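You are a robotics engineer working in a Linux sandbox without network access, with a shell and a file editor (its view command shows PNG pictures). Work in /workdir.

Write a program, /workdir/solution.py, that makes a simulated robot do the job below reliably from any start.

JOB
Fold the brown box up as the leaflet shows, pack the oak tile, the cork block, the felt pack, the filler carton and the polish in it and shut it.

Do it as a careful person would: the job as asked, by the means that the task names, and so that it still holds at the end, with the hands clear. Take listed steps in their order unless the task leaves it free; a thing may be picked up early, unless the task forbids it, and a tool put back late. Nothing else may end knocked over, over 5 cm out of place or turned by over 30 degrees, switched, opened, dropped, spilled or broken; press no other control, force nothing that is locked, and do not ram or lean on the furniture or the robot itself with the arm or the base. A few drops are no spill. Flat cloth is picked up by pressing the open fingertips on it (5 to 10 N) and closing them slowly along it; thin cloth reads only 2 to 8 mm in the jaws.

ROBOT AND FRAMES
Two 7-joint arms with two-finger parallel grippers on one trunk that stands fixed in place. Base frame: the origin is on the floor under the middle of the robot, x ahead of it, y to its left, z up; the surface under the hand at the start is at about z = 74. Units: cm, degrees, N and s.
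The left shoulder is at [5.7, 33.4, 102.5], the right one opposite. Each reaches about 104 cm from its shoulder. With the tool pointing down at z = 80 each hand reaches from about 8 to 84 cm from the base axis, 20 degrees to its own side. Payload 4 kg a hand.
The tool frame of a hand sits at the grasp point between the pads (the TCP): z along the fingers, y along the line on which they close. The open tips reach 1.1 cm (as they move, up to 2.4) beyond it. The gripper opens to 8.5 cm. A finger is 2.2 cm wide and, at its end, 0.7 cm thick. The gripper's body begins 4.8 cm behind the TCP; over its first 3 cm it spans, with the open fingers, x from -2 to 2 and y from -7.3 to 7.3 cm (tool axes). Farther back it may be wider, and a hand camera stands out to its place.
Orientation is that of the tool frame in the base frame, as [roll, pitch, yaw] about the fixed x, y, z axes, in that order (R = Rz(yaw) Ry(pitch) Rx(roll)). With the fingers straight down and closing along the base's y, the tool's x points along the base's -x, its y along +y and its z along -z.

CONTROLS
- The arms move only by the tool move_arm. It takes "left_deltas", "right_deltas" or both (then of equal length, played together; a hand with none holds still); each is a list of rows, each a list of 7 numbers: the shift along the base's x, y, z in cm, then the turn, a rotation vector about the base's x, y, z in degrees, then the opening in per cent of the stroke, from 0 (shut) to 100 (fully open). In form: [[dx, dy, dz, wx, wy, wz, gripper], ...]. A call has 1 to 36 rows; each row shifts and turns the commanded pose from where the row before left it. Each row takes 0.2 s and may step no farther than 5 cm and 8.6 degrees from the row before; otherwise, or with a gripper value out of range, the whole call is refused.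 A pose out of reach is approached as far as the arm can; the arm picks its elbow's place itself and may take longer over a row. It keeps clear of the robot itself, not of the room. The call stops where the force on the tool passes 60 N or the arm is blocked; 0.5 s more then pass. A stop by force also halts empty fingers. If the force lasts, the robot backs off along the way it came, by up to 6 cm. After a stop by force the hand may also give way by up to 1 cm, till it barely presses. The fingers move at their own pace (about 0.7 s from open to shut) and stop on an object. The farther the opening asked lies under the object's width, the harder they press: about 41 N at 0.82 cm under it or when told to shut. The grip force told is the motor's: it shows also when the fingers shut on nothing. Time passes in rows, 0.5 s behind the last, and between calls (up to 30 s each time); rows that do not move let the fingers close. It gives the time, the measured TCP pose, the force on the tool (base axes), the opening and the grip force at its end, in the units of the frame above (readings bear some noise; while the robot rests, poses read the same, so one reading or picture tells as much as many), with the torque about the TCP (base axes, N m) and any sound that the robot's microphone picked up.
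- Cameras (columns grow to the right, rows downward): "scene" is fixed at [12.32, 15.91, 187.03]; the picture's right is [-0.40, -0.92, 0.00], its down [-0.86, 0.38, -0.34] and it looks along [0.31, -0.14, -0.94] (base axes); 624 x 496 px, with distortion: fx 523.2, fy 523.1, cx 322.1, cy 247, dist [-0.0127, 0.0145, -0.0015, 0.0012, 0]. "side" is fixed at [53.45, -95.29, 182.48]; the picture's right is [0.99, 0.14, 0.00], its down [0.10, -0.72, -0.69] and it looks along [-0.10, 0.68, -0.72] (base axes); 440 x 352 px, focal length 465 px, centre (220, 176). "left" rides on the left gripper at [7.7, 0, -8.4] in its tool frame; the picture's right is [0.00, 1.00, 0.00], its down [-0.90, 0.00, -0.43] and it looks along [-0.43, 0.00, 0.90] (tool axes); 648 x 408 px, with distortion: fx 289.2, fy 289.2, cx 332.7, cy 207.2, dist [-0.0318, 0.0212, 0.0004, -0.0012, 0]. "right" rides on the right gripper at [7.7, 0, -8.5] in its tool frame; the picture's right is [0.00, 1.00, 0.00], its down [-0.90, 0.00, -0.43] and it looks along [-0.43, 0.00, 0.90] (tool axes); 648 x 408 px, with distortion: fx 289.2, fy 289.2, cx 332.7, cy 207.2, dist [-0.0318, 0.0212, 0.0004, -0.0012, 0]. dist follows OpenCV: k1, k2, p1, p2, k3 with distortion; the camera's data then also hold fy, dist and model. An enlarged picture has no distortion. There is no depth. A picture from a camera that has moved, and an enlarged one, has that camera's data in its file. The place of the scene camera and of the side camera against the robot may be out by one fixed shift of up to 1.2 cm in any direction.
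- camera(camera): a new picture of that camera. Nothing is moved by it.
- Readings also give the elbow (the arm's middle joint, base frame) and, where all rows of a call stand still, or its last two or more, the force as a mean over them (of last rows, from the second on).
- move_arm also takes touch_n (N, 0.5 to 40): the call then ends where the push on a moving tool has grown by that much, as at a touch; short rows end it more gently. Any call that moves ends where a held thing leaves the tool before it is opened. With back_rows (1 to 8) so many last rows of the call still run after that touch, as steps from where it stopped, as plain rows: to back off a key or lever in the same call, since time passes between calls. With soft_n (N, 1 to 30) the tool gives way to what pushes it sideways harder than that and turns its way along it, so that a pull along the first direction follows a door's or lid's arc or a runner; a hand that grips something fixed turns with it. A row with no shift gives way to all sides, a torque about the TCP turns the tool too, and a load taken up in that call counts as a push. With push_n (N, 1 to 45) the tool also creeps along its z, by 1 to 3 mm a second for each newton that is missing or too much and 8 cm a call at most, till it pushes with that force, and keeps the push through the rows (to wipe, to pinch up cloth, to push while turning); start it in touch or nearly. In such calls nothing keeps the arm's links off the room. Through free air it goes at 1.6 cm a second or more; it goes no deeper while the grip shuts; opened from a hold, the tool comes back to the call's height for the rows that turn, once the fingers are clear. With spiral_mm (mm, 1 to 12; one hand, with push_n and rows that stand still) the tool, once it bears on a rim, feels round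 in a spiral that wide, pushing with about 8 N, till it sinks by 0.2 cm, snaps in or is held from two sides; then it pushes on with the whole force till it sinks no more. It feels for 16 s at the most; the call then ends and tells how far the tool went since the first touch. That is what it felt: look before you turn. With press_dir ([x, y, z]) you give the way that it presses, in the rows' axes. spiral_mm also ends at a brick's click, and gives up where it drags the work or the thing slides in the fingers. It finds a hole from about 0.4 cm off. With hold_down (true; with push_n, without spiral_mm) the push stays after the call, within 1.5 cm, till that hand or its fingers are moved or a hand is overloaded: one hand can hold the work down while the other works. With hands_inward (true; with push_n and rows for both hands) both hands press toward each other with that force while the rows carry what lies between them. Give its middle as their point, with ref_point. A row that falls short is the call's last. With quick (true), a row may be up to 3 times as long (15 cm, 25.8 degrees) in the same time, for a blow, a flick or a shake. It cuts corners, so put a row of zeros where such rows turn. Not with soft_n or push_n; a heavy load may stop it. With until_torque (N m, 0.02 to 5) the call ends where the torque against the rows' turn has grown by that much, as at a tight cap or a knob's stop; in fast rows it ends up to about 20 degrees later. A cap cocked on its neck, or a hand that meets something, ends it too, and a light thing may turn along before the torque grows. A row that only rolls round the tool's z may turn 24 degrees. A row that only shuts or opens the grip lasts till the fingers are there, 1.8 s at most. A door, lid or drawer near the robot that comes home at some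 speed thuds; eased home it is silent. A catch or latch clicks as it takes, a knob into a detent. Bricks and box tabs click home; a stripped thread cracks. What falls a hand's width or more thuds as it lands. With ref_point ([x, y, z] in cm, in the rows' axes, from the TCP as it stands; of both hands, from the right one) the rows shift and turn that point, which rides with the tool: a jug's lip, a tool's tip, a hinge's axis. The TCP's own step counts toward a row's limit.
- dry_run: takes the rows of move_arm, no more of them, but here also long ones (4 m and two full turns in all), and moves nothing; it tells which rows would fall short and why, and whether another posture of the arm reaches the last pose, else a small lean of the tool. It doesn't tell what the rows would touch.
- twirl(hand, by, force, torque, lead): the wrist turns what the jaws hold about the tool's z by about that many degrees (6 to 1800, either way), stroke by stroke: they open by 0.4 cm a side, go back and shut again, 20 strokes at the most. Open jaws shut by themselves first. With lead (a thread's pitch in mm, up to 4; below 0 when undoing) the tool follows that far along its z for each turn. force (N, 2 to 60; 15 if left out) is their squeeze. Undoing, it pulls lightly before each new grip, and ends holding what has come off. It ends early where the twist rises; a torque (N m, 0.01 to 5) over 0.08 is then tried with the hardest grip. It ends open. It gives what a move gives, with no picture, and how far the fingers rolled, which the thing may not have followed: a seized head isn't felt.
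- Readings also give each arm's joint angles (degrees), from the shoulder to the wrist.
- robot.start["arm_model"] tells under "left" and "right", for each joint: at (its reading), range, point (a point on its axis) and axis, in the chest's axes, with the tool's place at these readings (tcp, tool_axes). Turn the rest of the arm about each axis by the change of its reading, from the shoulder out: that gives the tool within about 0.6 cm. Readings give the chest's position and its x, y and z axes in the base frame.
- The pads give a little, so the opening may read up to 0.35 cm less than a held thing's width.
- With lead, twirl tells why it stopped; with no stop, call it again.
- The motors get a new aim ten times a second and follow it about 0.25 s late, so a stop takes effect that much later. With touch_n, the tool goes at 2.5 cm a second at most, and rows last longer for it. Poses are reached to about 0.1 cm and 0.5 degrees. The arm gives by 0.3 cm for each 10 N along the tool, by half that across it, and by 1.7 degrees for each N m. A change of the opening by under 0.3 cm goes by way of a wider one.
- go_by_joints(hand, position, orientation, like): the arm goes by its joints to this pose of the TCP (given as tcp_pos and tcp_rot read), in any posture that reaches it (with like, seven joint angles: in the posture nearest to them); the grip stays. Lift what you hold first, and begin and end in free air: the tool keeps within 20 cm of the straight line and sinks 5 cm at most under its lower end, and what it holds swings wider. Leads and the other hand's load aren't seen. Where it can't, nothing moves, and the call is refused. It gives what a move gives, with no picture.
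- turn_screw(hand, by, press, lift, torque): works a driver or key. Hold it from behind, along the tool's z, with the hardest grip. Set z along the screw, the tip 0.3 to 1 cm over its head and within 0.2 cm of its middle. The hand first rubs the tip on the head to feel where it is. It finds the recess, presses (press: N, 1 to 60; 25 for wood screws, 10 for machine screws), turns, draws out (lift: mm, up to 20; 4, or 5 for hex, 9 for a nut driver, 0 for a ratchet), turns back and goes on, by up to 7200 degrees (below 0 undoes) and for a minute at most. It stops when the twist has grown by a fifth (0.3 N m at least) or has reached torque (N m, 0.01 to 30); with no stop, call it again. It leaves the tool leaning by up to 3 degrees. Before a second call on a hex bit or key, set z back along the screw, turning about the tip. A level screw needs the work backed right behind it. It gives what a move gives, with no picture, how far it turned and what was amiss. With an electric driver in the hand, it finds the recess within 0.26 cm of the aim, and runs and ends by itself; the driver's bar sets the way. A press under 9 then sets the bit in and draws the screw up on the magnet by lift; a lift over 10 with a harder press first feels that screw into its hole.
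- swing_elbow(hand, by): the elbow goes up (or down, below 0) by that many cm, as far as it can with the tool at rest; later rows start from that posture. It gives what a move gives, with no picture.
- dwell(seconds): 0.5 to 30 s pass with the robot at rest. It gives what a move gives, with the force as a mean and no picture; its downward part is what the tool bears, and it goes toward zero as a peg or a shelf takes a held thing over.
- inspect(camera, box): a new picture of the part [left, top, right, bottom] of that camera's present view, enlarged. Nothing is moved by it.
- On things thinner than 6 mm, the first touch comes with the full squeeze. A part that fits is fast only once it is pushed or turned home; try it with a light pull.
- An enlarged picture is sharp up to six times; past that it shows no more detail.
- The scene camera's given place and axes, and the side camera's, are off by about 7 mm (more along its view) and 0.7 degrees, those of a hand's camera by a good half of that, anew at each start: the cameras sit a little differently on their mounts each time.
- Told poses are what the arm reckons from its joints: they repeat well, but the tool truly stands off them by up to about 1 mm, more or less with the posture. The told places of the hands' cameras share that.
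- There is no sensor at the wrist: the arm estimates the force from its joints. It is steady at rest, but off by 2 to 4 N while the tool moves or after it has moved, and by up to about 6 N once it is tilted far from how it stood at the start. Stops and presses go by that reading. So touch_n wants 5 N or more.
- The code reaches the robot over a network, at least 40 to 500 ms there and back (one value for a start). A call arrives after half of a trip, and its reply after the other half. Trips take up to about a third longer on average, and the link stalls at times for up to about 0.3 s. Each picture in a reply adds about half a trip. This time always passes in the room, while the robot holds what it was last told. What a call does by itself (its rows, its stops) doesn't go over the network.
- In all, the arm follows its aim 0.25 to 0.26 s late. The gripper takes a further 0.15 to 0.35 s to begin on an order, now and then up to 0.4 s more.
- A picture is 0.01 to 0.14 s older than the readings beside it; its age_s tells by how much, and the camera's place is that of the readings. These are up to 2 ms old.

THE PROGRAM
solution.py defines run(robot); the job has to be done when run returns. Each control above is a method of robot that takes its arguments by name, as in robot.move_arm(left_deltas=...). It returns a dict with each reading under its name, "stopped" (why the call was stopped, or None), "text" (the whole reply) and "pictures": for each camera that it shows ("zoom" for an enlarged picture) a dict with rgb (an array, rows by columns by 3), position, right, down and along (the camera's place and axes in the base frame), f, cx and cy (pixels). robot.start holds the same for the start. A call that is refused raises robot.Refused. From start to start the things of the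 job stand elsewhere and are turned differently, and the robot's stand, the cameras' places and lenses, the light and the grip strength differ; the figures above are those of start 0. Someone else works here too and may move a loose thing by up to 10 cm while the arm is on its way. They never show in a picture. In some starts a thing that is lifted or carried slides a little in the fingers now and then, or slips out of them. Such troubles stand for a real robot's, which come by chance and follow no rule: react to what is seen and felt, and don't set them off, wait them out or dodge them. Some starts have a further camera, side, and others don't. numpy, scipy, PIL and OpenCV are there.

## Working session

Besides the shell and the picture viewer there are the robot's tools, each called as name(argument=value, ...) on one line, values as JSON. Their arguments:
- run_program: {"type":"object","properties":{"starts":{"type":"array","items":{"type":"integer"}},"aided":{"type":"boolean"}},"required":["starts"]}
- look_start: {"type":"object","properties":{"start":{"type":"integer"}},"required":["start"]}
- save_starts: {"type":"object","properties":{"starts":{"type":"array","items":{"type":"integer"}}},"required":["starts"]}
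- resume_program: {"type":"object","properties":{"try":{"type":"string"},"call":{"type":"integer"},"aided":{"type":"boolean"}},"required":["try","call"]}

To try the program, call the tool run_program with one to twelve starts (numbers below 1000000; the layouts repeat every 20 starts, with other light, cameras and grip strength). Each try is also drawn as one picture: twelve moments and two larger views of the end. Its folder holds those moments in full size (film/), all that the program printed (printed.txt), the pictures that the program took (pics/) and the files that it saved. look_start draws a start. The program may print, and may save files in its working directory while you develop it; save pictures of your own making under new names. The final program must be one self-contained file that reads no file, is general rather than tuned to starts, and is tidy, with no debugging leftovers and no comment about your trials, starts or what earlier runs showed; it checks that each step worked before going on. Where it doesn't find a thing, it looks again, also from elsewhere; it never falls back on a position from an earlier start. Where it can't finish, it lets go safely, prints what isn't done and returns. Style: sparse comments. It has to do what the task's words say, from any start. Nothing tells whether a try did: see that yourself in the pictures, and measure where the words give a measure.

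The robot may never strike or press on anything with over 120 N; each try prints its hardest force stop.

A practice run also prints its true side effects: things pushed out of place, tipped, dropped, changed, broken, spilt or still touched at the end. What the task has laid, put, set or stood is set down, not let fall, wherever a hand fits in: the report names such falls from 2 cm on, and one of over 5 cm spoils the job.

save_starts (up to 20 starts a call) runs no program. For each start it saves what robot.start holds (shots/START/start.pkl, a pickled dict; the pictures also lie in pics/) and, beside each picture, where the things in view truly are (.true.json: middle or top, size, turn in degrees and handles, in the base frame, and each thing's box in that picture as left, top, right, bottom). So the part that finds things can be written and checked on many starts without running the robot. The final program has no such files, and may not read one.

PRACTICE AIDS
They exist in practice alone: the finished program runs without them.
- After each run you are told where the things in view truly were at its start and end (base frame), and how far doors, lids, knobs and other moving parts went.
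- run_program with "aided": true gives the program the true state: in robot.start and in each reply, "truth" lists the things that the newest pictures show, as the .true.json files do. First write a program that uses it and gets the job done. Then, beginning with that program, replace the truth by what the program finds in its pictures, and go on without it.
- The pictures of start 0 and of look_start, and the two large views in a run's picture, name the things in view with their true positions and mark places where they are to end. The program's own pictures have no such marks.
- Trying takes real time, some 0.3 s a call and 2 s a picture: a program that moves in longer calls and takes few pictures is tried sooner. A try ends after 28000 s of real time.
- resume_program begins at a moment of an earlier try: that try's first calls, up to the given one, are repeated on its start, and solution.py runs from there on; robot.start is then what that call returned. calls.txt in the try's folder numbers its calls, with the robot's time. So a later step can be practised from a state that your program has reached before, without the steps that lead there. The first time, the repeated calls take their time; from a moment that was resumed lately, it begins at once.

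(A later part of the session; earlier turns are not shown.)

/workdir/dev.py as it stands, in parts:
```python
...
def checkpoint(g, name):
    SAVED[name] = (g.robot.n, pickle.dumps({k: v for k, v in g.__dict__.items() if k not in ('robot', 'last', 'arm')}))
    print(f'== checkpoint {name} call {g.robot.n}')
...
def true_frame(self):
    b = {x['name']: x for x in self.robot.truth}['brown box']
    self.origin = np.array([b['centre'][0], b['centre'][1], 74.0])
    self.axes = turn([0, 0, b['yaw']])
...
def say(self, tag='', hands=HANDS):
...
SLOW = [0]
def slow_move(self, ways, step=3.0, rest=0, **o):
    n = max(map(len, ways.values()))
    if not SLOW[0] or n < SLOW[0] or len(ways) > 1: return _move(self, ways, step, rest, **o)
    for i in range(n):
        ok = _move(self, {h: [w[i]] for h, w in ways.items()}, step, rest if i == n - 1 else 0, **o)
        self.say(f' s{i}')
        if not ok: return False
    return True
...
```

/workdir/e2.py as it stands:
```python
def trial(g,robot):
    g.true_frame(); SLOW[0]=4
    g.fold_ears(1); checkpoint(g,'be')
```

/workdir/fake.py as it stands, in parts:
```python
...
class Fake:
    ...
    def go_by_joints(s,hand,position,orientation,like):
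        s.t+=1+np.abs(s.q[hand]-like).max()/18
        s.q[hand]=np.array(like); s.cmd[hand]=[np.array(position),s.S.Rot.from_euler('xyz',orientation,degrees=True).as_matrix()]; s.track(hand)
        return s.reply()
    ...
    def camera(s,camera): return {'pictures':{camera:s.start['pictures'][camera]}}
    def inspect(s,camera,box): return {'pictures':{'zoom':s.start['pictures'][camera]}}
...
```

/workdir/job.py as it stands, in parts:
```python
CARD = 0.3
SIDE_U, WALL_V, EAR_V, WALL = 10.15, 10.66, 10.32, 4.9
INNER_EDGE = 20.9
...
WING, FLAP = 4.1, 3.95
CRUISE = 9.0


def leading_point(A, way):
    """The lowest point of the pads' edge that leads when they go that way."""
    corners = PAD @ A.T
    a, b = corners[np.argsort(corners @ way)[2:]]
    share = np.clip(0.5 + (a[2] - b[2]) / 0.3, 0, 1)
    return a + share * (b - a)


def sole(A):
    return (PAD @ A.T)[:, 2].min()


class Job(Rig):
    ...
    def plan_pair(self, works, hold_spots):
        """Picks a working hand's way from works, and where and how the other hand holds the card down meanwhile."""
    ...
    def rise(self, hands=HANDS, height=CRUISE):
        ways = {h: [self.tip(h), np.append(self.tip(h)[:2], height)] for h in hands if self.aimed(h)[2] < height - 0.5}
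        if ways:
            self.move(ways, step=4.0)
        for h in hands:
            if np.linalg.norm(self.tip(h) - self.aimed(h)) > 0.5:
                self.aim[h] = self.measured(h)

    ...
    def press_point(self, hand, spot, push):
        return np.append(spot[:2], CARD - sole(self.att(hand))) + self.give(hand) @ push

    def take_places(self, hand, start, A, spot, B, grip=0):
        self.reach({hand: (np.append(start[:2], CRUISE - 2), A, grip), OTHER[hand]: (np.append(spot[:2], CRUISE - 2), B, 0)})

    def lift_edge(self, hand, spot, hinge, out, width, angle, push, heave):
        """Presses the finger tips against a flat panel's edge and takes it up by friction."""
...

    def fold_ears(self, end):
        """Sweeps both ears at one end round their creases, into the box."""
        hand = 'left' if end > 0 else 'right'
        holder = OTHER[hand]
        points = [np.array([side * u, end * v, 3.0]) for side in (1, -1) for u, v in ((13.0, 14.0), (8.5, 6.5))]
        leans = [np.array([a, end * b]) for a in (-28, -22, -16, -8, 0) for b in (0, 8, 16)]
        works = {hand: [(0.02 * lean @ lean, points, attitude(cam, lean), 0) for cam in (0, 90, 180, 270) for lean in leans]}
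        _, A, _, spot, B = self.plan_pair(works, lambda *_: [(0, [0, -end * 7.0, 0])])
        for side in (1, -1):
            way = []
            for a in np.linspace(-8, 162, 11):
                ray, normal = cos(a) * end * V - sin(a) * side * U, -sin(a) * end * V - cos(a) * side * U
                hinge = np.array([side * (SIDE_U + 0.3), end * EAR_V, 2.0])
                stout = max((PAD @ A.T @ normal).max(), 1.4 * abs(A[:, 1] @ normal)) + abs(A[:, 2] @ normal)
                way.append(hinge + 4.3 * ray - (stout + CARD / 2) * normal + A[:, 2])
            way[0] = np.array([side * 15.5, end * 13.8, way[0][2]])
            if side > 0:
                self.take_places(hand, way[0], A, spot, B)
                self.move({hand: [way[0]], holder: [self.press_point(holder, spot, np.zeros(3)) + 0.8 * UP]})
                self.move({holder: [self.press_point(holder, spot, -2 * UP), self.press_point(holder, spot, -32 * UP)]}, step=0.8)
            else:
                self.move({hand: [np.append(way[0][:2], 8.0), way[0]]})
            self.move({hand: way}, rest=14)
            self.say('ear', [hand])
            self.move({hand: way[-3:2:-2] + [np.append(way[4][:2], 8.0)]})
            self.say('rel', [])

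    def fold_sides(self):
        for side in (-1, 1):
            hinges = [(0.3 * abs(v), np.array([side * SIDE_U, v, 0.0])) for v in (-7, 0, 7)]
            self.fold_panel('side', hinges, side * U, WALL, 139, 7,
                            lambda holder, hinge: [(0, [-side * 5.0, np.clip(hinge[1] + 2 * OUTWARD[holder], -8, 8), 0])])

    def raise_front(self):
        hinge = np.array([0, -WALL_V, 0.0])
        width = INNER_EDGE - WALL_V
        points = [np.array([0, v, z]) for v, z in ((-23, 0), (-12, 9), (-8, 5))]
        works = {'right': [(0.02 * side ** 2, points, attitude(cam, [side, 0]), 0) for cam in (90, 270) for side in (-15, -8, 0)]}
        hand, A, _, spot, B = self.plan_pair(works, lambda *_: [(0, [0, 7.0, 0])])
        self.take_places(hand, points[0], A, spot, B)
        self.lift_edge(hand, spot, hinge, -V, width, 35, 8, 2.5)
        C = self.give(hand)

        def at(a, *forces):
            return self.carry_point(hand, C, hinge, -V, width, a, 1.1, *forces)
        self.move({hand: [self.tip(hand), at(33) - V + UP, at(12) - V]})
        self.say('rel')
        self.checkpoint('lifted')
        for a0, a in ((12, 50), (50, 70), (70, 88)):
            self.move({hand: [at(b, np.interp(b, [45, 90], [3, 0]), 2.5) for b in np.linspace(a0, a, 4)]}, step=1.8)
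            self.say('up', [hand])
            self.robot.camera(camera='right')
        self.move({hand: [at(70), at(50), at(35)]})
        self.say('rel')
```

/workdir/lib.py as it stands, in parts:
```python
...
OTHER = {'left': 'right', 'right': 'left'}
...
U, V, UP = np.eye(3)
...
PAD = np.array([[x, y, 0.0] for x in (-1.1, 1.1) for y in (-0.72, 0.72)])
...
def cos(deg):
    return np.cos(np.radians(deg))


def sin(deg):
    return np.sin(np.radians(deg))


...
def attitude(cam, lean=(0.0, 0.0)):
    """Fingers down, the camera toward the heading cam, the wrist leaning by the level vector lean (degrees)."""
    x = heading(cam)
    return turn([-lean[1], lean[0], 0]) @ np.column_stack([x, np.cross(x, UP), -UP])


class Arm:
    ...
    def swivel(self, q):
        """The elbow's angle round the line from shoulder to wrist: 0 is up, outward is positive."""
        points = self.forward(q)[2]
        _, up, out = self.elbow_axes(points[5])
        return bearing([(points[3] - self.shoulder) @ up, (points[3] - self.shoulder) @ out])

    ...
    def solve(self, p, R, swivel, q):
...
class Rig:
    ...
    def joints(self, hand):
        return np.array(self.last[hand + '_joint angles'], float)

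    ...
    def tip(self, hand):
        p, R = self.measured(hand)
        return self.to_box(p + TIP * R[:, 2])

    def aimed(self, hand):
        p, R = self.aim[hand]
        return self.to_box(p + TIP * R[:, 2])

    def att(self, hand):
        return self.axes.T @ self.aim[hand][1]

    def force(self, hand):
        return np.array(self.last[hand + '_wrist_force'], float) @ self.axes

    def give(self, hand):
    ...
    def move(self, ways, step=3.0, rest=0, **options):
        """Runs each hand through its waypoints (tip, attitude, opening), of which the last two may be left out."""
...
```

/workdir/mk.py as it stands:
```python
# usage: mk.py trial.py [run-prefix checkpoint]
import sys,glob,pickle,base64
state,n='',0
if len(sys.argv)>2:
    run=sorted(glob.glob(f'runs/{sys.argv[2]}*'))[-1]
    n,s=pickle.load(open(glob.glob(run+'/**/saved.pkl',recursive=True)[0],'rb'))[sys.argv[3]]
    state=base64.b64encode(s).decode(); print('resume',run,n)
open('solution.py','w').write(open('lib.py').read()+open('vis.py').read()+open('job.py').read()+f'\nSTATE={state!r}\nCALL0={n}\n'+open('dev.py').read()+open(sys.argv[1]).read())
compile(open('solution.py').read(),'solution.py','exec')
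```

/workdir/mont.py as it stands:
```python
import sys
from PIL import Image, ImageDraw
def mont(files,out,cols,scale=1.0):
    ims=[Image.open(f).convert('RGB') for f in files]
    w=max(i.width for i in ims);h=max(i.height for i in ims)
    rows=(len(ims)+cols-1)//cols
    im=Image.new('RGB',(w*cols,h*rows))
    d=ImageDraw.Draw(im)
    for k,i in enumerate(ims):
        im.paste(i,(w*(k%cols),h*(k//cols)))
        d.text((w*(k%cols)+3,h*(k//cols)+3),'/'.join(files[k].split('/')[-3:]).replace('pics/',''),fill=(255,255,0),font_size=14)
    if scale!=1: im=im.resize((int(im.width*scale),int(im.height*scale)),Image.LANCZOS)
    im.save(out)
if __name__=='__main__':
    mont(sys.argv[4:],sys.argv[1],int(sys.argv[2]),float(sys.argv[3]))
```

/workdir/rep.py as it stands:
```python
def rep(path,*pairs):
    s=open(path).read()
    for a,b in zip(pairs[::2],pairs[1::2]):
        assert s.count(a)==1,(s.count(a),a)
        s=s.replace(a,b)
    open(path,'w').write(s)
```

resume_program(try="014_start6", call=28, aided=true)

```text
start 6: the program ran to its end; ended at 123 s after 32 calls; force stops 1, the hardest at 60 N; side effects: kit box is still touched; picture: runs/015_start6/film.png
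truly, at the start (base frame, cm): brown box middle [56.0, 3.6, 74.1], turned -7.0 degrees; oak tile middle [70.5, 50.8, 74.9], turned 162.0 degrees; brown box inside top [56.0, 3.8, 74.3], turned -7.0 degrees; cork block middle [50.4, 53.1, 74.9], turned 1.0 degrees; felt pack middle [41.2, -23.9, 74.9], turned -175.0 degrees; filler carton middle [61.7, -33.3, 74.8], turned -79.0 degrees; polish middle [43.1, -35.5, 74.9], turned -130.0 degrees; brown box left lid wing middle [47.8, 31.0, 74.1], turned to 0.0 degrees (shut 90.0, open 0.0); brown box lid middle [59.3, 29.2, 74.1], turned to 0.0 degrees (shut 90.0, open 0.0); brown box left back ear middle [45.2, 18.2, 74.1], turned to 0.0 degrees (shut 90.0, open 0.0); brown box left front ear middle [41.8, -7.9, 74.1], turned to -0.0 degrees (shut 90.0, open 0.0); brown box back wall middle [57.7, 16.7, 74.1], turned to -0.0 degrees (shut 90.0, open 0.0); brown box inner wall middle [53.7, -14.9, 74.1], turned to 0.0 degrees (shut 90.0, open 0.0); brown box lid flap middle [60.8, 41.2, 74.1], turned to 0.0 degrees (shut 90.0, open 0.0); brown box wall top middle [54.0, -12.1, 74.1], turned to 0.0 degrees (shut 90.0, open 0.0); brown box front wall middle [54.4, -9.4, 74.1], turned to -0.0 degrees (shut 90.0, open 0.0)
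truly, at the end (base frame, cm): brown box middle [56.0, 2.7, 74.1], turned -8.0 degrees; oak tile middle [70.5, 50.8, 74.9], turned 162.0 degrees; brown box inside top [56.0, 2.8, 74.3], turned -8.0 degrees; cork block middle [50.4, 53.1, 74.9], turned 1.0 degrees; felt pack middle [41.2, -23.9, 74.9], turned -175.0 degrees; filler carton middle [61.7, -33.3, 74.8], turned -79.0 degrees; polish middle [43.1, -35.5, 74.9], turned -130.0 degrees; brown box front wall middle [54.2, -10.3, 74.2], turned to 0.7 degrees (shut 90.0, open 0.0); brown box left back ear middle [49.1, 15.0, 77.3], turned to 69.4 degrees (shut 90.0, open 0.0); brown box left front ear middle [46.5, -6.4, 77.4], turned to 90.4 degrees (shut 90.0, open 0.0); brown box right front ear middle [62.4, -8.5, 77.2], turned to 92.9 degrees (shut 90.0, open 0.0); brown box wall top middle [53.8, -13.1, 74.2], turned to 0.1 degrees (shut 90.0, open 0.0); brown box inner wall middle [53.4, -15.8, 74.3], turned to -0.0 degrees (shut 90.0, open 0.0); brown box left side middle [45.2, 4.2, 76.5], turned to 71.5 degrees (shut 90.0, open 0.0); brown box back wall middle [57.8, 15.7, 74.2], turned to 0.0 degrees (shut 90.0, open 0.0); brown box right side middle [66.6, 1.2, 76.5], turned to 76.1 degrees (shut 90.0, open 0.0)
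truly, parts that move: brown box left lid wing turns from 90 (shut) to 0 (open) degrees: 0 at the start, 0 to 0.1 on the way, 0.1 at the end; brown box lid turns from 90 (shut) to 0 (open) degrees: 0 at the start, 0 to 0 on the way, 0 at the end; brown box left back ear turns from 90 (shut) to 0 (open) degrees: 0 at the start, -6.5 to 155.3 on the way, 69.4 at the end; brown box left front ear turns from 90 (shut) to 0 (open) degrees: -0 at the start, -6.5 to 160.8 on the way, 90.4 at the end; brown box back wall turns from 90 (shut) to 0 (open) degrees: -0 at the start, -3.4 to 0.4 on the way, 0 at the end; brown box inner wall turns from 90 (shut) to 0 (open) degrees: 0 at the start, 0 to 0 on the way, -0 at the end; brown box lid flap turns from 90 (shut) to 0 (open) degrees: 0 at the start, 0 to 0 on the way, 0 at the end; brown box wall top turns from 90 (shut) to 0 (open) degrees: 0 at the start, 0 to 0.1 on the way, 0.1 at the end
e[0.1,0.2,0.1] F[1,1,0] r:[-0.24,-7.95,0.29] e[0.4,-0.4,2.2] F[-1,2,5] box[-0.6,-0.8],2.0 rfe=93 lfe=90 rs=76 ls=78
 s1 #47 t=109 l:[-10.99,15.13,1.13] e[0.1,0.3,0.1] F[0,0,0] r:[-0.25,-7.95,0.3] e[0.4,-0.4,2.2] F[-2,0,3] box[-0.3,-0.8],1.0 lbe=12 lfe=90 rfe=93 ls=80
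 s2 #48 t=110 l:[-9.77,15.11,1.06] e[0.1,0.2,0.1] F[-1,1,-1] r:[-0.24,-7.94,0.29] e[0.4,-0.4,2.2] F[-1,1,4] box[-0.1,-0.8],0.0 lbe=20 lfe=90 rfe=93 ls=81
 s3 #49 t=111 l:[-8.39,14.74,1.11] e[0.1,0.2,0.1] F[-1,3,0] r:[-0.24,-7.95,0.3] e[0.4,-0.4,2.2] F[0,0,3] box[0.0,-0.9],-1.0 lbe=31 lfe=90 rfe=93 ls=83
 s4 #50 t=112 l:[-7.21,14.01,1.14] e[0.1,0.3,0.1] F[1,2,1] r:[-0.25,-7.95,0.29] e[0.4,-0.4,2.2] F[0,0,3] box[0.1,-0.9],-1.0 lbe=47 lfe=90 rfe=93 ls=84
 s5 #51 t=113 l:[-6.43,13.05,1.17] e[0.0,0.3,0.2] F[0,4,0] r:[-0.25,-7.95,0.29] e[0.4,-0.4,2.2] F[0,0,3] box[0.1,-0.9],-1.0 lbe=62 lfe=90 rfe=93 ls=85 rs=76
 s6 #52 t=114 l:[-5.77,11.82,1.17] e[0.1,0.2,0.2] F[1,3,3] r:[-0.25,-7.95,0.29] e[0.4,-0.4,2.2] F[0,0,4] box[0.1,-0.9],-1.0 lbe=78 lfe=90 rfe=93 ls=88 rs=76
 s7 #53 t=114 l:[-5.66,10.45,1.16] e[0.1,0.3,0.2] F[1,3,3] r:[-0.25,-7.95,0.29] e[0.4,-0.4,2.2] F[0,0,4] box[0.1,-0.9],-1.0 lbe=100 lfe=90 rfe=93 ls=90 rs=76
 s8 #54 t=115 l:[-5.95,9.07,1.17] e[0.1,0.2,0.2] F[1,4,3] r:[-0.25,-7.95,0.29] e[0.4,-0.4,2.2] F[0,0,4] box[0.1,-0.9],-1.0 lbe=125 lfe=90 rfe=93 ls=90 rs=76
 s9 #55 t=116 l:[-6.42,7.93,1.21] e[0.1,0.2,0.2] F[3,2,3] r:[-0.25,-7.95,0.29] e[0.4,-0.4,2.2] F[0,0,4] box[0.1,-0.9],-1.0 lbe=146 lfe=90 rfe=93 ls=90 rs=76
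 s10 #56 t=120 l:[-7.41,6.93,1.12] e[0.1,0.2,0.1] F[2,0,-1] r:[-0.25,-7.95,0.29] e[0.4,-0.4,2.2] F[-1,0,4] box[0.1,-0.9],-1.0 lbe=155 lfe=90 ls=77 rfe=93 rs=76
ear #56 t=120 l:[-7.41,6.93,1.12] e[0.1,0.2,0.1] F[2,0,-1] box[0.1,-0.9],-1.0 lbe=155 lfe=90 ls=77 rfe=93 rs=76
 s0 #57 t=120 l:[-5.95,9.06,1.12] e[0.1,0.2,0.1] F[1,-1,2] r:[-0.25,-7.95,0.29] e[0.4,-0.4,2.2] F[-1,0,4] box[0.1,-0.9],-1.0 lbe=125 lfe=90 rfe=93 ls=76 rs=76
 s1 #58 t=121 l:[-5.65,11.74,1.36] e[0.3,0.2,0.3] F[3,-1,2] r:[-0.25,-7.95,0.29] e[0.4,-0.4,2.2] F[-1,1,3] box[0.1,-0.9],-1.0 lbe=91 lfe=90 rfe=93 ls=75 rs=76
 s2 #59 t=122 l:[-7.23,13.95,1.12] e[0.1,0.2,0.1] F[2,0,2] r:[-0.25,-7.95,0.29] e[0.4,-0.4,2.2] F[0,1,3] box[0.1,-0.9],-1.0 lbe=69 lfe=90 rfe=93 ls=72
 s3 #60 t=123 l:[-7.23,13.89,8.18] e[0.1,0.2,0.2] F[1,0,0] r:[-0.25,-7.95,0.29] e[0.4,-0.4,2.2] F[-1,1,3] box[0.1,-0.9],-1.0 lbe=69 lfe=90 rfe=93 ls=72 rs=76
rel #60 t=123 box[0.1,-0.9],-1.0 lbe=69 lfe=90 rfe=93 ls=72 rs=76
== checkpoint be call 60
```

```bash
cd /workdir && head -18 runs/015_start6/printed.txt | cut -c1-200
```

```text
plan (5.53 left A(180;-8,-0) 0 [0.0,-7.0,0.0] A(0;-0,-8))
 s0 #33 t=93 l:[15.45,13.72,0.92] e[-0.1,-0.1,-0.1] F[1,0,1] r:[0.1,-7.07,0.25] e[0.8,0.5,2.1] F[1,0,33] box[-0.0,0.1],0.0 rfe=93 lfe=91 rs=74 ls=78
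 s1 #34 t=94 l:[11.36,14.71,0.97] e[-0.0,-0.1,-0.0] F[2,1,1] r:[0.1,-7.07,0.25] e[0.8,0.5,2.1] F[1,0,33] box[-0.0,0.1],0.0 rbe=12 rfe=93 lfe=91 rs=92
 s2 #35 t=95 l:[10.18,14.81,0.97] e[0.1,-0.1,-0.0] F[3,0,1] r:[0.1,-7.07,0.25] e[0.8,0.5,2.1] F[1,0,33] box[-0.0,0.1],0.0 rbe=22 rfe=94 lfe=90 rs=94
 s3 #36 t=96 l:[9.26,14.57,1.23] e[0.5,0.1,0.2] F[10,3,2] r:[0.05,-7.06,0.26] e[0.7,0.5,2.1] F[0,0,33] box[-0.1,0.1],0.0 rbe=33 rfe=94 lfe=90 rs=94
 s4 #37 t=97 l:[8.27,14.27,1.39] e[0.7,0.6,0.4] F[13,7,4] r:[-0.07,-7.2,0.25] e[0.6,0.4,2.1] F[-3,-2,34] box[-0.3,-0.0],1.0 rbe=42 rfe=94 lfe=90 rs=94
 s5 #38 t=98 l:[7.63,13.81,1.56] e[0.9,1.0,0.5] F[14,13,7] r:[-0.12,-7.26,0.26] e[0.6,0.3,2.1] F[-4,-3,34] box[-0.4,-0.0],1.0 rbe=52 rfe=94 lfe=90 bw=-2 rs=94 ls=78
 s6 #39 t=99 l:[7.15,13.43,1.63] e[1.0,1.9,0.6] F[14,22,9] r:[-0.17,-7.38,0.27] e[0.5,0.2,2.1] F[-5,-5,36] box[-0.6,-0.3],2.0 TILT1 rbe=59 rfe=94 lfe=90 bw=-3 rs=94 ls=78
STOP 40 stopped in row 1 (right hand): the force on the tool passed its limit at 60 N (the readings are from after the
 s7 #40 t=100 l:[6.82,11.89,1.51] e[0.0,0.0,0.0] F[1,-1,0] r:[-0.23,-7.96,0.29] e[0.4,-0.4,2.2] F[-2,0,4] box[-0.7,-0.8],2.0 rbe=80 rfe=93 lfe=90 rs=82 ls=78
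ear #40 t=100 l:[6.82,11.89,1.51] e[0.0,0.0,0.0] F[1,-1,0] box[-0.7,-0.8],2.0 rbe=80 rfe=93 lfe=90 rs=82 ls=78
 s0 #41 t=102 l:[6.34,9.1,1.12] e[0.1,0.3,0.1] F[1,0,0] r:[-0.22,-7.96,0.3] e[0.4,-0.4,2.2] F[-2,0,3] box[-0.6,-0.8],2.0 rbe=127 rfe=93 lfe=90 rs=78 ls=78
 s1 #42 t=103 l:[6.23,11.78,1.15] e[0.0,0.2,0.1] F[2,0,3] r:[-0.22,-7.96,0.3] e[0.4,-0.4,2.2] F[-1,0,4] box[-0.6,-0.8],2.0 rbe=92 rfe=93 lfe=90 rs=79 ls=78
 s2 #43 t=103 l:[7.6,13.86,1.1] e[0.0,0.2,0.1] F[1,2,1] r:[-0.23,-7.95,0.3] e[0.4,-0.4,2.2] F[-2,0,4] box[-0.6,-0.8],2.0 rbe=70 rfe=93 lfe=90 rs=76
 s3 #44 t=105 l:[7.66,13.93,8.14] e[0.1,0.2,0.1] F[1,1,0] r:[-0.23,-7.95,0.29] e[0.4,-0.4,2.2] F[-2,1,4] box[-0.6,-0.8],2.0 rbe=67 rfe=93 lfe=90 rs=76 ls=78
rel #44 t=105 box[-0.6,-0.8],2.0 rbe=67 rfe=93 lfe=90 rs=76 ls=78
 s0 #46 t=108 l:[-15.38,13.95,1.09] e[0.1,0.2,0.1] F[1,1,0] r:[-0.24,-7.95,0.29] e[0.4,-0.4,2.2] F[-1,2,5] box[-0.6,-0.8],2.0 rfe=93 lfe=90 rs=76 ls=78
 s1 #47 t=109 l:[-10.99,15.13,1.13] e[0.1,0.3,0.1] F[0,0,0] r:[-0.25,-7.95,0.3] e[0.4,-0.4,2.2] F[-2,0,3] box[-0.3,-0.8],1.0 lbe=12 lfe=90 rfe=93 ls=80
```

```bash
cd /workdir
python3 - <<'E'
s=open('job.py').read()
a=s.index('    def fold_ears(self, end):'); b=s.index('    def fold_sides(self):'); c=s.index('    def raise_front(self):')
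ears='''    def hold_down(self, holder, spot, push, others=None):
        self.move({holder: [self.press_point(holder, spot, np.zeros(3)) + 0.8 * UP], **(others or {})})
        self.move({holder: [self.press_point(holder, spot, -2 * UP), self.press_point(holder, spot, push)]}, step=0.8)

    def fold_ears(self, end):
        """Sweeps both ears at one end round their creases, into the box."""
        hand = 'left' if end > 0 else 'right'
        points = [np.array([side * u, end * v, 3.0]) for side in (1, -1) for u, v in ((14.0, 14.0), (8.0, 4.0))]
        leans = [np.array([a, end * b]) for a in (-24, -20, -16, -12, -8, -4, 0) for b in (8, 16, 24)]
        works = {hand: [(0.01 * lean @ lean + 2 * max(0, -lean[0] - 0.5 * abs(lean[1])), points, attitude(cam, lean), 0)
                        for cam in (0, 90, 180, 270) for lean in leans]}
        _, A, _, spot, B = self.plan_pair(works, lambda *_: [(0, [0, -end * 7.0, 0])])
        for side in (1, -1):
            way = []
            for a in np.linspace(-8, 162, 11):
                ray, normal = cos(a) * end * V - sin(a) * side * U, -sin(a) * end * V - cos(a) * side * U
                # The rising finger keeps the ear's lower edge off the card beneath.
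                hinge = np.array([side * (SIDE_U + 0.3), end * EAR_V, np.interp(a, [5, 70, 100, 160], [1.8, 3.3, 3.3, 2.7])])
                stout = max((PAD @ A.T @ normal).max(), 1.4 * abs(A[:, 1] @ normal)) + abs(A[:, 2] @ normal)
                way.append(hinge + 4.3 * ray - (stout + CARD / 2) * normal + A[:, 2])
            way[0] = np.array([side * (14.0 + 4 * max(0, side * A[0, 2])), end * 13.8, way[0][2]])
            if side > 0:
                self.take_places(hand, way[0], A, spot, B)
                self.hold_down(OTHER[hand], spot, -28 * UP, {hand: [way[0]]})
            else:
                self.move({hand: [np.append(way[0][:2], 8.0), way[0]]})
            self.move({hand: way}, rest=14)
            self.say('ear', [hand])
            off = way[-1] + 3.2 * ray
            self.move({hand: [off, np.append(off[:2], 8.0)]})
            self.say('rel', [])

'''
front='''    def roll_front(self):
        """Raises the front wall, rolls the inner wall over the ears and pinches the two together."""
        hinge = np.array([0, -WALL_V, 0.0])
        points = [np.array([0, v, z]) for v, z in ((-23, 0), (-12, 9), (-8, 5))]
        works = {'right': [(0.02 * side ** 2, points, attitude(cam, [side, 0]), 0) for cam in (0, 180) for side in (-15, -8, 0)]}
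        hand, A, _, spot, B = self.plan_pair(works, lambda *_: [(0, [0, 7.0, 0])])
        self.take_places(hand, points[0], A, spot, B)
        self.lift_edge(hand, spot, hinge, -V, INNER_EDGE - WALL_V, 52, 8, 2.5)

        def corner(wall, curl):
            top = hinge + CARD / 2 * UP + WALL * (sin(wall) * UP - cos(wall) * V)
            ray = sin(wall + curl) * UP - cos(wall + curl) * V
            return top + 5.3 * ray - 1.7 * (UP if wall + curl < 90 else ray) - CARD / 2 * np.cross(ray, U) - sole(A) * UP
        jaws = 3.8
        back = (jaws / 2 + FINGER) * V
        low = corner(14, 0) - back - V
        self.move({hand: [self.tip(hand), self.tip(hand) - 1.5 * V + UP, low + 3 * UP, (low, A, jaws / 0.085)]}, rest=3)
        self.say('rel')
        self.checkpoint('lifted')
        self.move({hand: [corner(*a) - back for a in ((14, 0), (20, 15), (35, 25), (55, 30), (75, 35), (90, 42), (92, 65), (92, 90))]}, step=1.8)
        self.say('over')
        self.robot.camera(camera='right'); self.robot.camera(camera='left')

        def astride(opening, slack, z):
            return np.array([0, -WALL_V - CARD / 2 - slack + max(opening, 1.0) / 2, z - sole(A)]), A, opening / 0.085
        self.move({hand: [astride(jaws, 0.6, 4.0), astride(jaws, 0.2, 3.2), astride(jaws, 0.1, 2.6), astride(jaws, 0.1, 2.0)]}, step=1.0)
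        self.say('down')
        self.checkpoint('astride')
        self.robot.camera(camera='right'); self.robot.camera(camera='left')
        for opening in (2.7, 1.7, 0.5):
            self.move({hand: [astride(opening, 0.1, 2.0)]}, rest=3)
            self.say('pinch %.2f' % self.last['right_width'], [hand])
        self.move({hand: [astride(3.0, 1.0, 2.0)]}, rest=3)
        self.rise([hand])
        self.say('rel')
        self.robot.camera(camera='right'); self.robot.camera(camera='left')
'''
open('job.py','w').write(s[:a].replace('CRUISE = 9.0','CRUISE = 9.0\nFINGER = 0.72')+ears+s[b:c]+front)
open('e2.py','w').write('''def trial(g,robot):
    g.true_frame()
    g.fold_ears(1); checkpoint(g,'be'); g.true_frame(); SLOW[0]=7
    g.roll_front(); checkpoint(g,'front')
''')
E
python3 mk.py e2.py 014 fe
```

```text
resume runs/014_start6 28
```

resume_program(try="014_start6", call=28, aided=true)

```text
start 6: the program ran to its end; ended at 151 s after 37 calls; force stops 0; side effects: kit box is still touched; picture: runs/016_start6/film.png
truly, at the start (base frame, cm): brown box middle [56.0, 3.6, 74.1], turned -7.0 degrees; oak tile middle [70.5, 50.8, 74.9], turned 162.0 degrees; brown box inside top [56.0, 3.8, 74.3], turned -7.0 degrees; cork block middle [50.4, 53.1, 74.9], turned 1.0 degrees; felt pack middle [41.2, -23.9, 74.9], turned -175.0 degrees; filler carton middle [61.7, -33.3, 74.8], turned -79.0 degrees; polish middle [43.1, -35.5, 74.9], turned -130.0 degrees; brown box left lid wing middle [47.8, 31.0, 74.1], turned to 0.0 degrees (shut 90.0, open 0.0); brown box lid middle [59.3, 29.2, 74.1], turned to 0.0 degrees (shut 90.0, open 0.0); brown box left back ear middle [45.2, 18.2, 74.1], turned to 0.0 degrees (shut 90.0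, open 0.0); brown box left front ear middle [41.8, -7.9, 74.1], turned to -0.0 degrees (shut 90.0, open 0.0); brown box back wall middle [57.7, 16.7, 74.1], turned to -0.0 degrees (shut 90.0, open 0.0); brown box inner wall middle [53.7, -14.9, 74.1], turned to 0.0 degrees (shut 90.0, open 0.0); brown box lid flap middle [60.8, 41.2, 74.1], turned to 0.0 degrees (shut 90.0, open 0.0); brown box wall top middle [54.0, -12.1, 74.1], turned to 0.0 degrees (shut 90.0, open 0.0); brown box front wall middle [54.4, -9.4, 74.1], turned to -0.0 degrees (shut 90.0, open 0.0)
truly, at the end (base frame, cm): brown box middle [55.5, 3.7, 74.1], turned -10.0 degrees; oak tile middle [70.5, 50.8, 74.9], turned 162.0 degrees; brown box inside top [55.5, 3.8, 74.3], turned -10.0 degrees; cork block middle [50.4, 53.1, 74.9], turned 1.0 degrees; felt pack middle [41.2, -23.9, 74.9], turned -175.0 degrees; filler carton middle [61.7, -33.3, 74.8], turned -79.0 degrees; polish middle [43.1, -35.5, 74.9], turned -130.0 degrees; brown box back wall middle [57.8, 16.6, 74.1], turned to 0.3 degrees (shut 90.0, open 0.0); brown box left back ear middle [49.4, 15.2, 77.1], turned to 89.7 degrees (shut 90.0, open 0.0); brown box right back ear middle [65.2, 12.4, 77.2], turned to 90.4 degrees (shut 90.0, open 0.0); brown box right front ear middle [61.5, -7.8, 77.3], turned to 93.0 degrees (shut 90.0, open 0.0); brown box left front ear middle [46.0, -5.1, 77.1], turned to 90.4 degrees (shut 90.0, open 0.0); brown box front wall middle [53.1, -9.3, 74.2], turned to -0.0 degrees (shut 90.0, open 0.0); brown box wall top middle [52.6, -12.0, 74.2], turned to -0.1 degrees (shut 90.0, open 0.0); brown box left side middle [45.0, 5.5, 76.6], turned to 78.2 degrees (shut 90.0, open 0.0); brown box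 right side middle [66.0, 1.8, 76.5], turned to 75.6 degrees (shut 90.0, open 0.0)
truly, parts that move: brown box left lid wing turns from 90 (shut) to 0 (open) degrees: 0 at the start, 0 to 0 on the way, 0 at the end; brown box lid turns from 90 (shut) to 0 (open) degrees: 0 at the start, 0 to 0 on the way, 0 at the end; brown box left back ear turns from 90 (shut) to 0 (open) degrees: 0 at the start, -0.6 to 158.9 on the way, 89.7 at the end; brown box left front ear turns from 90 (shut) to 0 (open) degrees: -0 at the start, -0 to 90.6 on the way, 90.4 at the end; brown box back wall turns from 90 (shut) to 0 (open) degrees: -0 at the start, -0 to 0.3 on the way, 0.3 at the end; brown box inner wall turns from 90 (shut) to 0 (open) degrees: 0 at the start, 0 to 0.1 on the way, 0.1 at the end; brown box lid flap turns from 90 (shut) to 0 (open) degrees: 0 at the start, 0 to 0 on the way, 0 at the end; brown box wall top turns from 90 (shut) to 0 (open) degrees: 0 at the start, -0.1 to 0.1 on the way, -0.1 at the end
4 t=131 l:[-0.1,7.04,0.27] e[0.9,0.1,2.7] F[0,6,44] r:[-0.05,-17.17,7.7] e[0.1,-0.0,-0.1] F[-1,2,0] box[-0.1,-0.0],-0.0 lbe=90 rbe=90 lfe=90 rfe=93 ls=78
rel #45 t=133 l:[-0.1,7.04,0.27] e[0.9,0.1,2.7] F[0,6,43] r:[0.11,-24.24,0.68] e[0.1,-0.0,-0.1] F[-2,0,1] box[0.0,0.0],-0.0 lbe=90 rbe=90 ls=78 rs=76 rfe=93
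== checkpoint lifted call 45
 s0 #46 t=134 l:[-0.1,7.03,0.27] e[0.9,0.1,2.7] F[0,6,43] r:[0.11,-23.21,0.69] e[0.1,0.0,-0.1] F[-1,-1,1] box[0.0,0.0],-0.0 lbe=90 rbe=90 ls=78 rs=76 rfe=93
 s1 #47 t=135 l:[-0.1,7.03,0.27] e[0.9,0.1,2.7] F[0,6,42] r:[0.07,-22.35,3.03] e[0.1,-0.0,-0.0] F[0,-1,-2] box[0.0,0.0],-0.0 lbe=90 rbe=90 ls=78 rs=76 rfe=93
 s2 #48 t=136 l:[-0.1,7.03,0.27] e[0.9,0.1,2.7] F[0,6,42] r:[0.11,-20.12,5.68] e[0.1,-0.0,-0.1] F[0,-1,-1] box[0.0,0.0],-0.0 lbe=90 rbe=90 ls=78 rs=76 rfe=93
 s3 #49 t=137 l:[-0.1,7.03,0.27] e[0.9,0.1,2.7] F[0,6,42] r:[0.1,-16.77,7.68] e[0.1,-0.1,-0.1] F[0,0,1] box[0.0,0.0],-0.0 lbe=90 rbe=90 rfe=93 lfe=90 ls=78
 s4 #50 t=138 l:[-0.1,7.03,0.27] e[0.9,0.1,2.7] F[0,6,42] r:[0.15,-13.51,8.21] e[0.1,-0.1,-0.1] F[-1,-2,2] box[0.0,0.0],-0.0 lbe=90 rbe=90 rfe=93 lfe=90 ls=78
 s5 #51 t=139 l:[-0.09,7.02,0.27] e[0.9,0.0,2.7] F[0,6,42] r:[0.15,-10.99,7.73] e[0.2,-0.0,-0.1] F[-1,-1,1] box[0.0,0.0],-0.0 lbe=90 rbe=90 rfe=93 lfe=90 ls=78
 s6 #52 t=140 l:[-0.09,7.02,0.27] e[0.9,0.0,2.7] F[0,6,42] r:[0.07,-9.89,6.43] e[0.1,-0.0,-0.2] F[-1,-1,1] box[0.0,0.0],-0.0 lbe=90 rbe=90 rfe=93 lfe=90 ls=78
 s7 #53 t=141 l:[-0.09,7.02,0.27] e[0.9,0.0,2.7] F[0,6,41] r:[0.11,-9.52,4.96] e[0.1,-0.0,-0.1] F[0,0,2] box[0.0,0.0],-0.0 lbe=90 rfe=93 rbe=90 lfe=90 ls=78
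over #53 t=141 l:[-0.09,7.02,0.27] e[0.9,0.0,2.7] F[0,6,41] r:[0.11,-9.52,4.96] e[0.1,-0.0,-0.1] F[0,0,2] box[0.0,0.0],-0.0 lbe=90 rfe=93 rbe=90 lfe=90 ls=78
down #56 t=143 l:[-0.09,7.02,0.27] e[0.9,0.0,2.7] F[0,5,42] r:[0.14,-9.06,1.89] e[0.1,-0.0,-0.1] F[0,1,2] box[0.0,0.0],-0.0 rfe=93 lfe=90 lbe=90 rbe=90 ls=78
== checkpoint astride call 56
pinch 2.67 #59 t=145 r:[0.15,-9.61,1.86] e[0.2,-0.0,-0.1] F[0,1,0] box[0.0,0.0],-0.0 rfe=93 lfe=90 lbe=90 rbe=90 ls=78
pinch 1.68 #60 t=146 r:[0.09,-10.04,1.92] e[0.1,0.0,-0.1] F[-1,1,-2] box[0.0,0.0],-0.0 rfe=93 lfe=90 lbe=90 rbe=90 ls=78
pinch 0.61 #61 t=148 r:[0.14,-10.45,1.92] e[0.1,-0.0,-0.1] F[0,1,0] box[0.0,0.0],-0.0 rfe=93 lfe=90 lbe=90 rbe=90 ls=78
rel #63 t=150 l:[-0.09,7.0,0.27] e[1.0,0.0,2.7] F[0,5,42] r:[0.22,-10.37,9.02] e[0.1,-0.0,0.0] F[0,2,0] box[0.0,0.0],-0.0 lbe=90 rbe=90 rfe=93 lfe=90 ls=78 rs=76
== checkpoint front call 65
```

```bash
cd /workdir && head -12 runs/016_start6/printed.txt | cut -c1-200
```

```text
plan (6.20 left A(0;-4,8) 0 [0.0,-7.0,0.0] A(0;-0,-0))
elbow left -37.65
ear #34 t=106 l:[7.68,6.51,1.69] e[-0.1,-0.1,-0.0] F[0,2,2] box[-0.5,0.0],-3.0 rbe=159 rfe=93 rs=76 lfe=90 ls=78
rel #35 t=107 box[-0.5,0.0],-3.0 rfe=93 lfe=90 rbe=90 rs=76 ls=78
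ear #37 t=116 l:[-7.61,6.53,1.74] e[0.1,-0.0,0.0] F[3,1,1] box[-0.5,0.0],-3.0 lbe=159 ls=78 rfe=93 lfe=90 rs=76
rel #38 t=118 box[-0.5,0.0],-3.0 rfe=93 lfe=90 ls=78 lbe=90 rs=76
== checkpoint be call 38
plan (0.18 right A(0;-0,-0) 0 [0.0,7.0,0.0] A(0;-0,-0))
down #42 t=126 l:[-0.1,7.04,0.27] e[0.9,0.1,2.7] F[0,6,43] r:[0.1,-22.35,-0.01] e[0.1,-0.0,0.1] F[-2,1,7] box[0.0,0.0],-0.0 lbe=90 rbe=90 ls=78 rs=76 rfe=93
in #43 t=128 l:[-0.1,7.04,0.27] e[0.9,0.1,2.7] F[0,6,43] r:[0.11,-21.51,0.0] e[0.2,-0.6,-0.1] F[2,-9,1] box[0.0,0.0],-0.0 lbe=90 rbe=90 ls=78 rs=76 rfe=93
lift #44 t=131 l:[-0.1,7.04,0.27] e[0.9,0.1,2.7] F[0,6,44] r:[-0.05,-17.17,7.7] e[0.1,-0.0,-0.1] F[-1,2,0] box[-0.1,-0.0],-0.0 lbe=90 rbe=90 lfe=90 rfe=93 ls=78
rel #45 t=133 l:[-0.1,7.04,0.27] e[0.9,0.1,2.7] F[0,6,43] r:[0.11,-24.24,0.68] e[0.1,-0.0,-0.1] F[-2,0,1] box[0.0,0.0],-0.0 lbe=90 rbe=90 ls=78 rs=76 rfe=93
```

```bash
cd /workdir && sed -n 27,40p runs/016_start6/calls.txt; ls runs/016_start6/film; python3 mont.py my/m.png 3 0.7 $(ls runs/016_start6/film/*.png | head -6)
```

```text
27 82.8 s move_arm
28 84.6 s move_arm
29 86.9 s move_arm
30 92.3 s move_arm
31 96.8 s go_by_joints
32 98.0 s move_arm
33 99.6 s move_arm
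34 105.5 s move_arm
35 107.1 s move_arm
36 110.6 s move_arm
37 116.5 s move_arm
38 118.2 s move_arm
39 120.5 s move_arm
40 123.5 s move_arm
00_83s.png
01_92s.png
02_98s.png
03_98s.png
04_105s.png
05_116s.png
06_123s.png
07_131s.png
08_138s.png
09_138s.png
10_146s.png
11_151s.png
```

View /workdir/my/m.png

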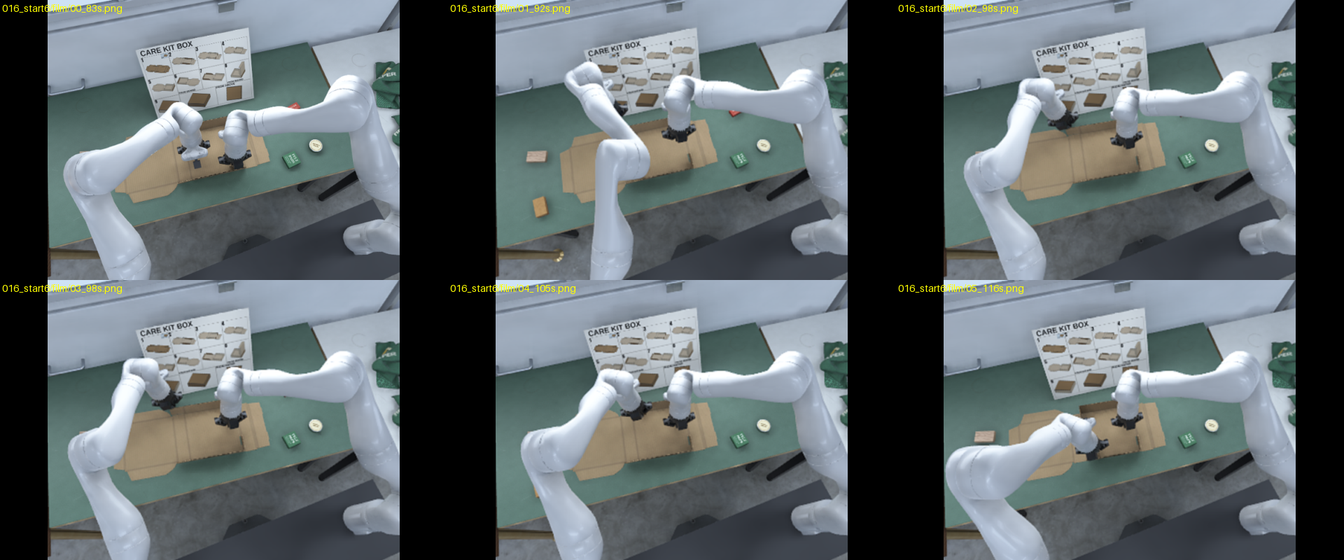

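```bash
cd /workdir
python3 - <<'E'
from rep import rep
rep('lib.py','''        p, R = self.aim[hand]
        like = self.arm[hand].solve(p, R, swivel, self.joints(hand))
        if like is not None:
            angles = Rot.from_matrix(R).as_euler('xyz', degrees=True)
            try:
                self.last = self.robot.go_by_joints(hand=hand, position=p.tolist(), orientation=angles.tolist(), like=like.tolist())
            except self.robot.Refused:
                pass
''','''        """Swings the elbow round in stages, so that the tool hardly leaves its place."""
        arm, (p, R) = self.arm[hand], self.aim[hand]
        angles = Rot.from_matrix(R).as_euler('xyz', degrees=True)
        now = arm.swivel(self.joints(hand))
        for stage in np.linspace(now, swivel, int(abs(swivel - now) / 36) + 2)[1:]:
            like = arm.solve(p, R, stage, self.joints(hand))
            if like is None:
                continue
            try:
                self.last = self.robot.go_by_joints(hand=hand, position=p.tolist(), orientation=angles.tolist(), like=like.tolist())
            except self.robot.Refused:
                return
''')
s=open('job.py').read()
c=s.index('    def roll_front(self):')
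front='''    def raise_front(self):
        """Raises the front wall and bends the inner wall over the ears."""
        hinge = np.array([0, -WALL_V, 0.0])
        points = [np.array([0, v, z]) for v, z in ((-23, 0), (-12, 9), (-8, 5))]
        works = {'right': [(0.02 * side ** 2, points, attitude(cam, [side, 0]), 0) for cam in (90, 270) for side in (-15, -8, 0)]}
        hand, A, _, spot, B = self.plan_pair(works, lambda *_: [(0, [0, 7.0, 0])])
        self.take_places(hand, points[0], A, spot, B)
        self.lift_edge(hand, spot, hinge, -V, INNER_EDGE - WALL_V, 50, 9, 2.5)
        lead = leading_point(A, V)

        def tip(wall, curl, reach=3.9):
            top = hinge + CARD / 2 * UP + WALL * (sin(wall) * UP - cos(wall) * V)
            ray = sin(wall + curl) * UP - cos(wall + curl) * V
            touch = top + (5.3 * ray - 1.4 * UP if wall + curl < 90 else reach * ray) - CARD / 2 * np.cross(ray, U)
            return touch - (lead if wall + curl <= 180 else leading_point(A, -V))
        low = np.array([0, -INNER_EDGE - 1.7, 0.3 - sole(A)])
        self.move({hand: [self.tip(hand), self.tip(hand) - 1.5 * V + UP, low + 4 * UP, low]})
        self.say('rel')
        self.checkpoint('lifted')
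        stages = (12, 0), (20, 15), (35, 25), (55, 30), (75, 35), (90, 42), (92, 65, 4.3), (91, 89, 5.6), (90, 105, 3.6), (88, 125, 3.6)
        self.move({hand: [tip(*stage) for stage in stages]}, step=1.8, rest=15)
        self.say('over')
        self.robot.camera(camera='side')
        self.rise([hand], 12)
        self.say('rel')
        self.robot.camera(camera='side'); self.robot.camera(camera='right')

    def lock_front(self):
        hand, jaws = 'right', 3.8

        def astride(opening, slack, z):
            return np.array([0, -WALL_V - CARD / 2 - slack + max(opening, 1.0) / 2, z - sole(A)]), A, opening / 0.085
        self.move({hand: [astride(jaws, 0.6, 4.0), astride(jaws, 0.2, 3.2), astride(jaws, 0.1, 2.6), astride(jaws, 0.1, 2.0)]}, step=1.0)
        self.say('down')
        self.checkpoint('astride')
        self.robot.camera(camera='right'); self.robot.camera(camera='left')
        for opening in (2.7, 1.7, 0.5):
            self.move({hand: [astride(opening, 0.1, 2.0)]}, rest=3)
            self.say('pinch %.2f' % self.last['right_width'], [hand])
        self.move({hand: [astride(3.0, 1.0, 2.0)]}, rest=3)
        self.rise([hand])
        self.say('rel')
        self.robot.camera(camera='right'); self.robot.camera(camera='left')
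'''
open('job.py','w').write(s[:c]+front.replace("self.robot.camera(camera='side')","self.robot.inspect(camera='side', box=[170,100,330,230])"))
rep('job.py',"CRUISE - 2), A, grip), OTHER[hand]: (np.append(spot[:2], CRUISE - 2), B, 0)})","CRUISE), A, grip), OTHER[hand]: (np.append(spot[:2], CRUISE), B, 0)})")
rep('dev.py',"self.say(f' s{i}')","self.say(f' s{i}', list(ways))")
open('e2.py','w').write('''def trial(g,robot):
    g.true_frame(); SLOW[0]=7
    g.raise_front(); checkpoint(g,'front')
''')
E
python3 mk.py e2.py 016 be
```

```text
resume runs/016_start6 38
```

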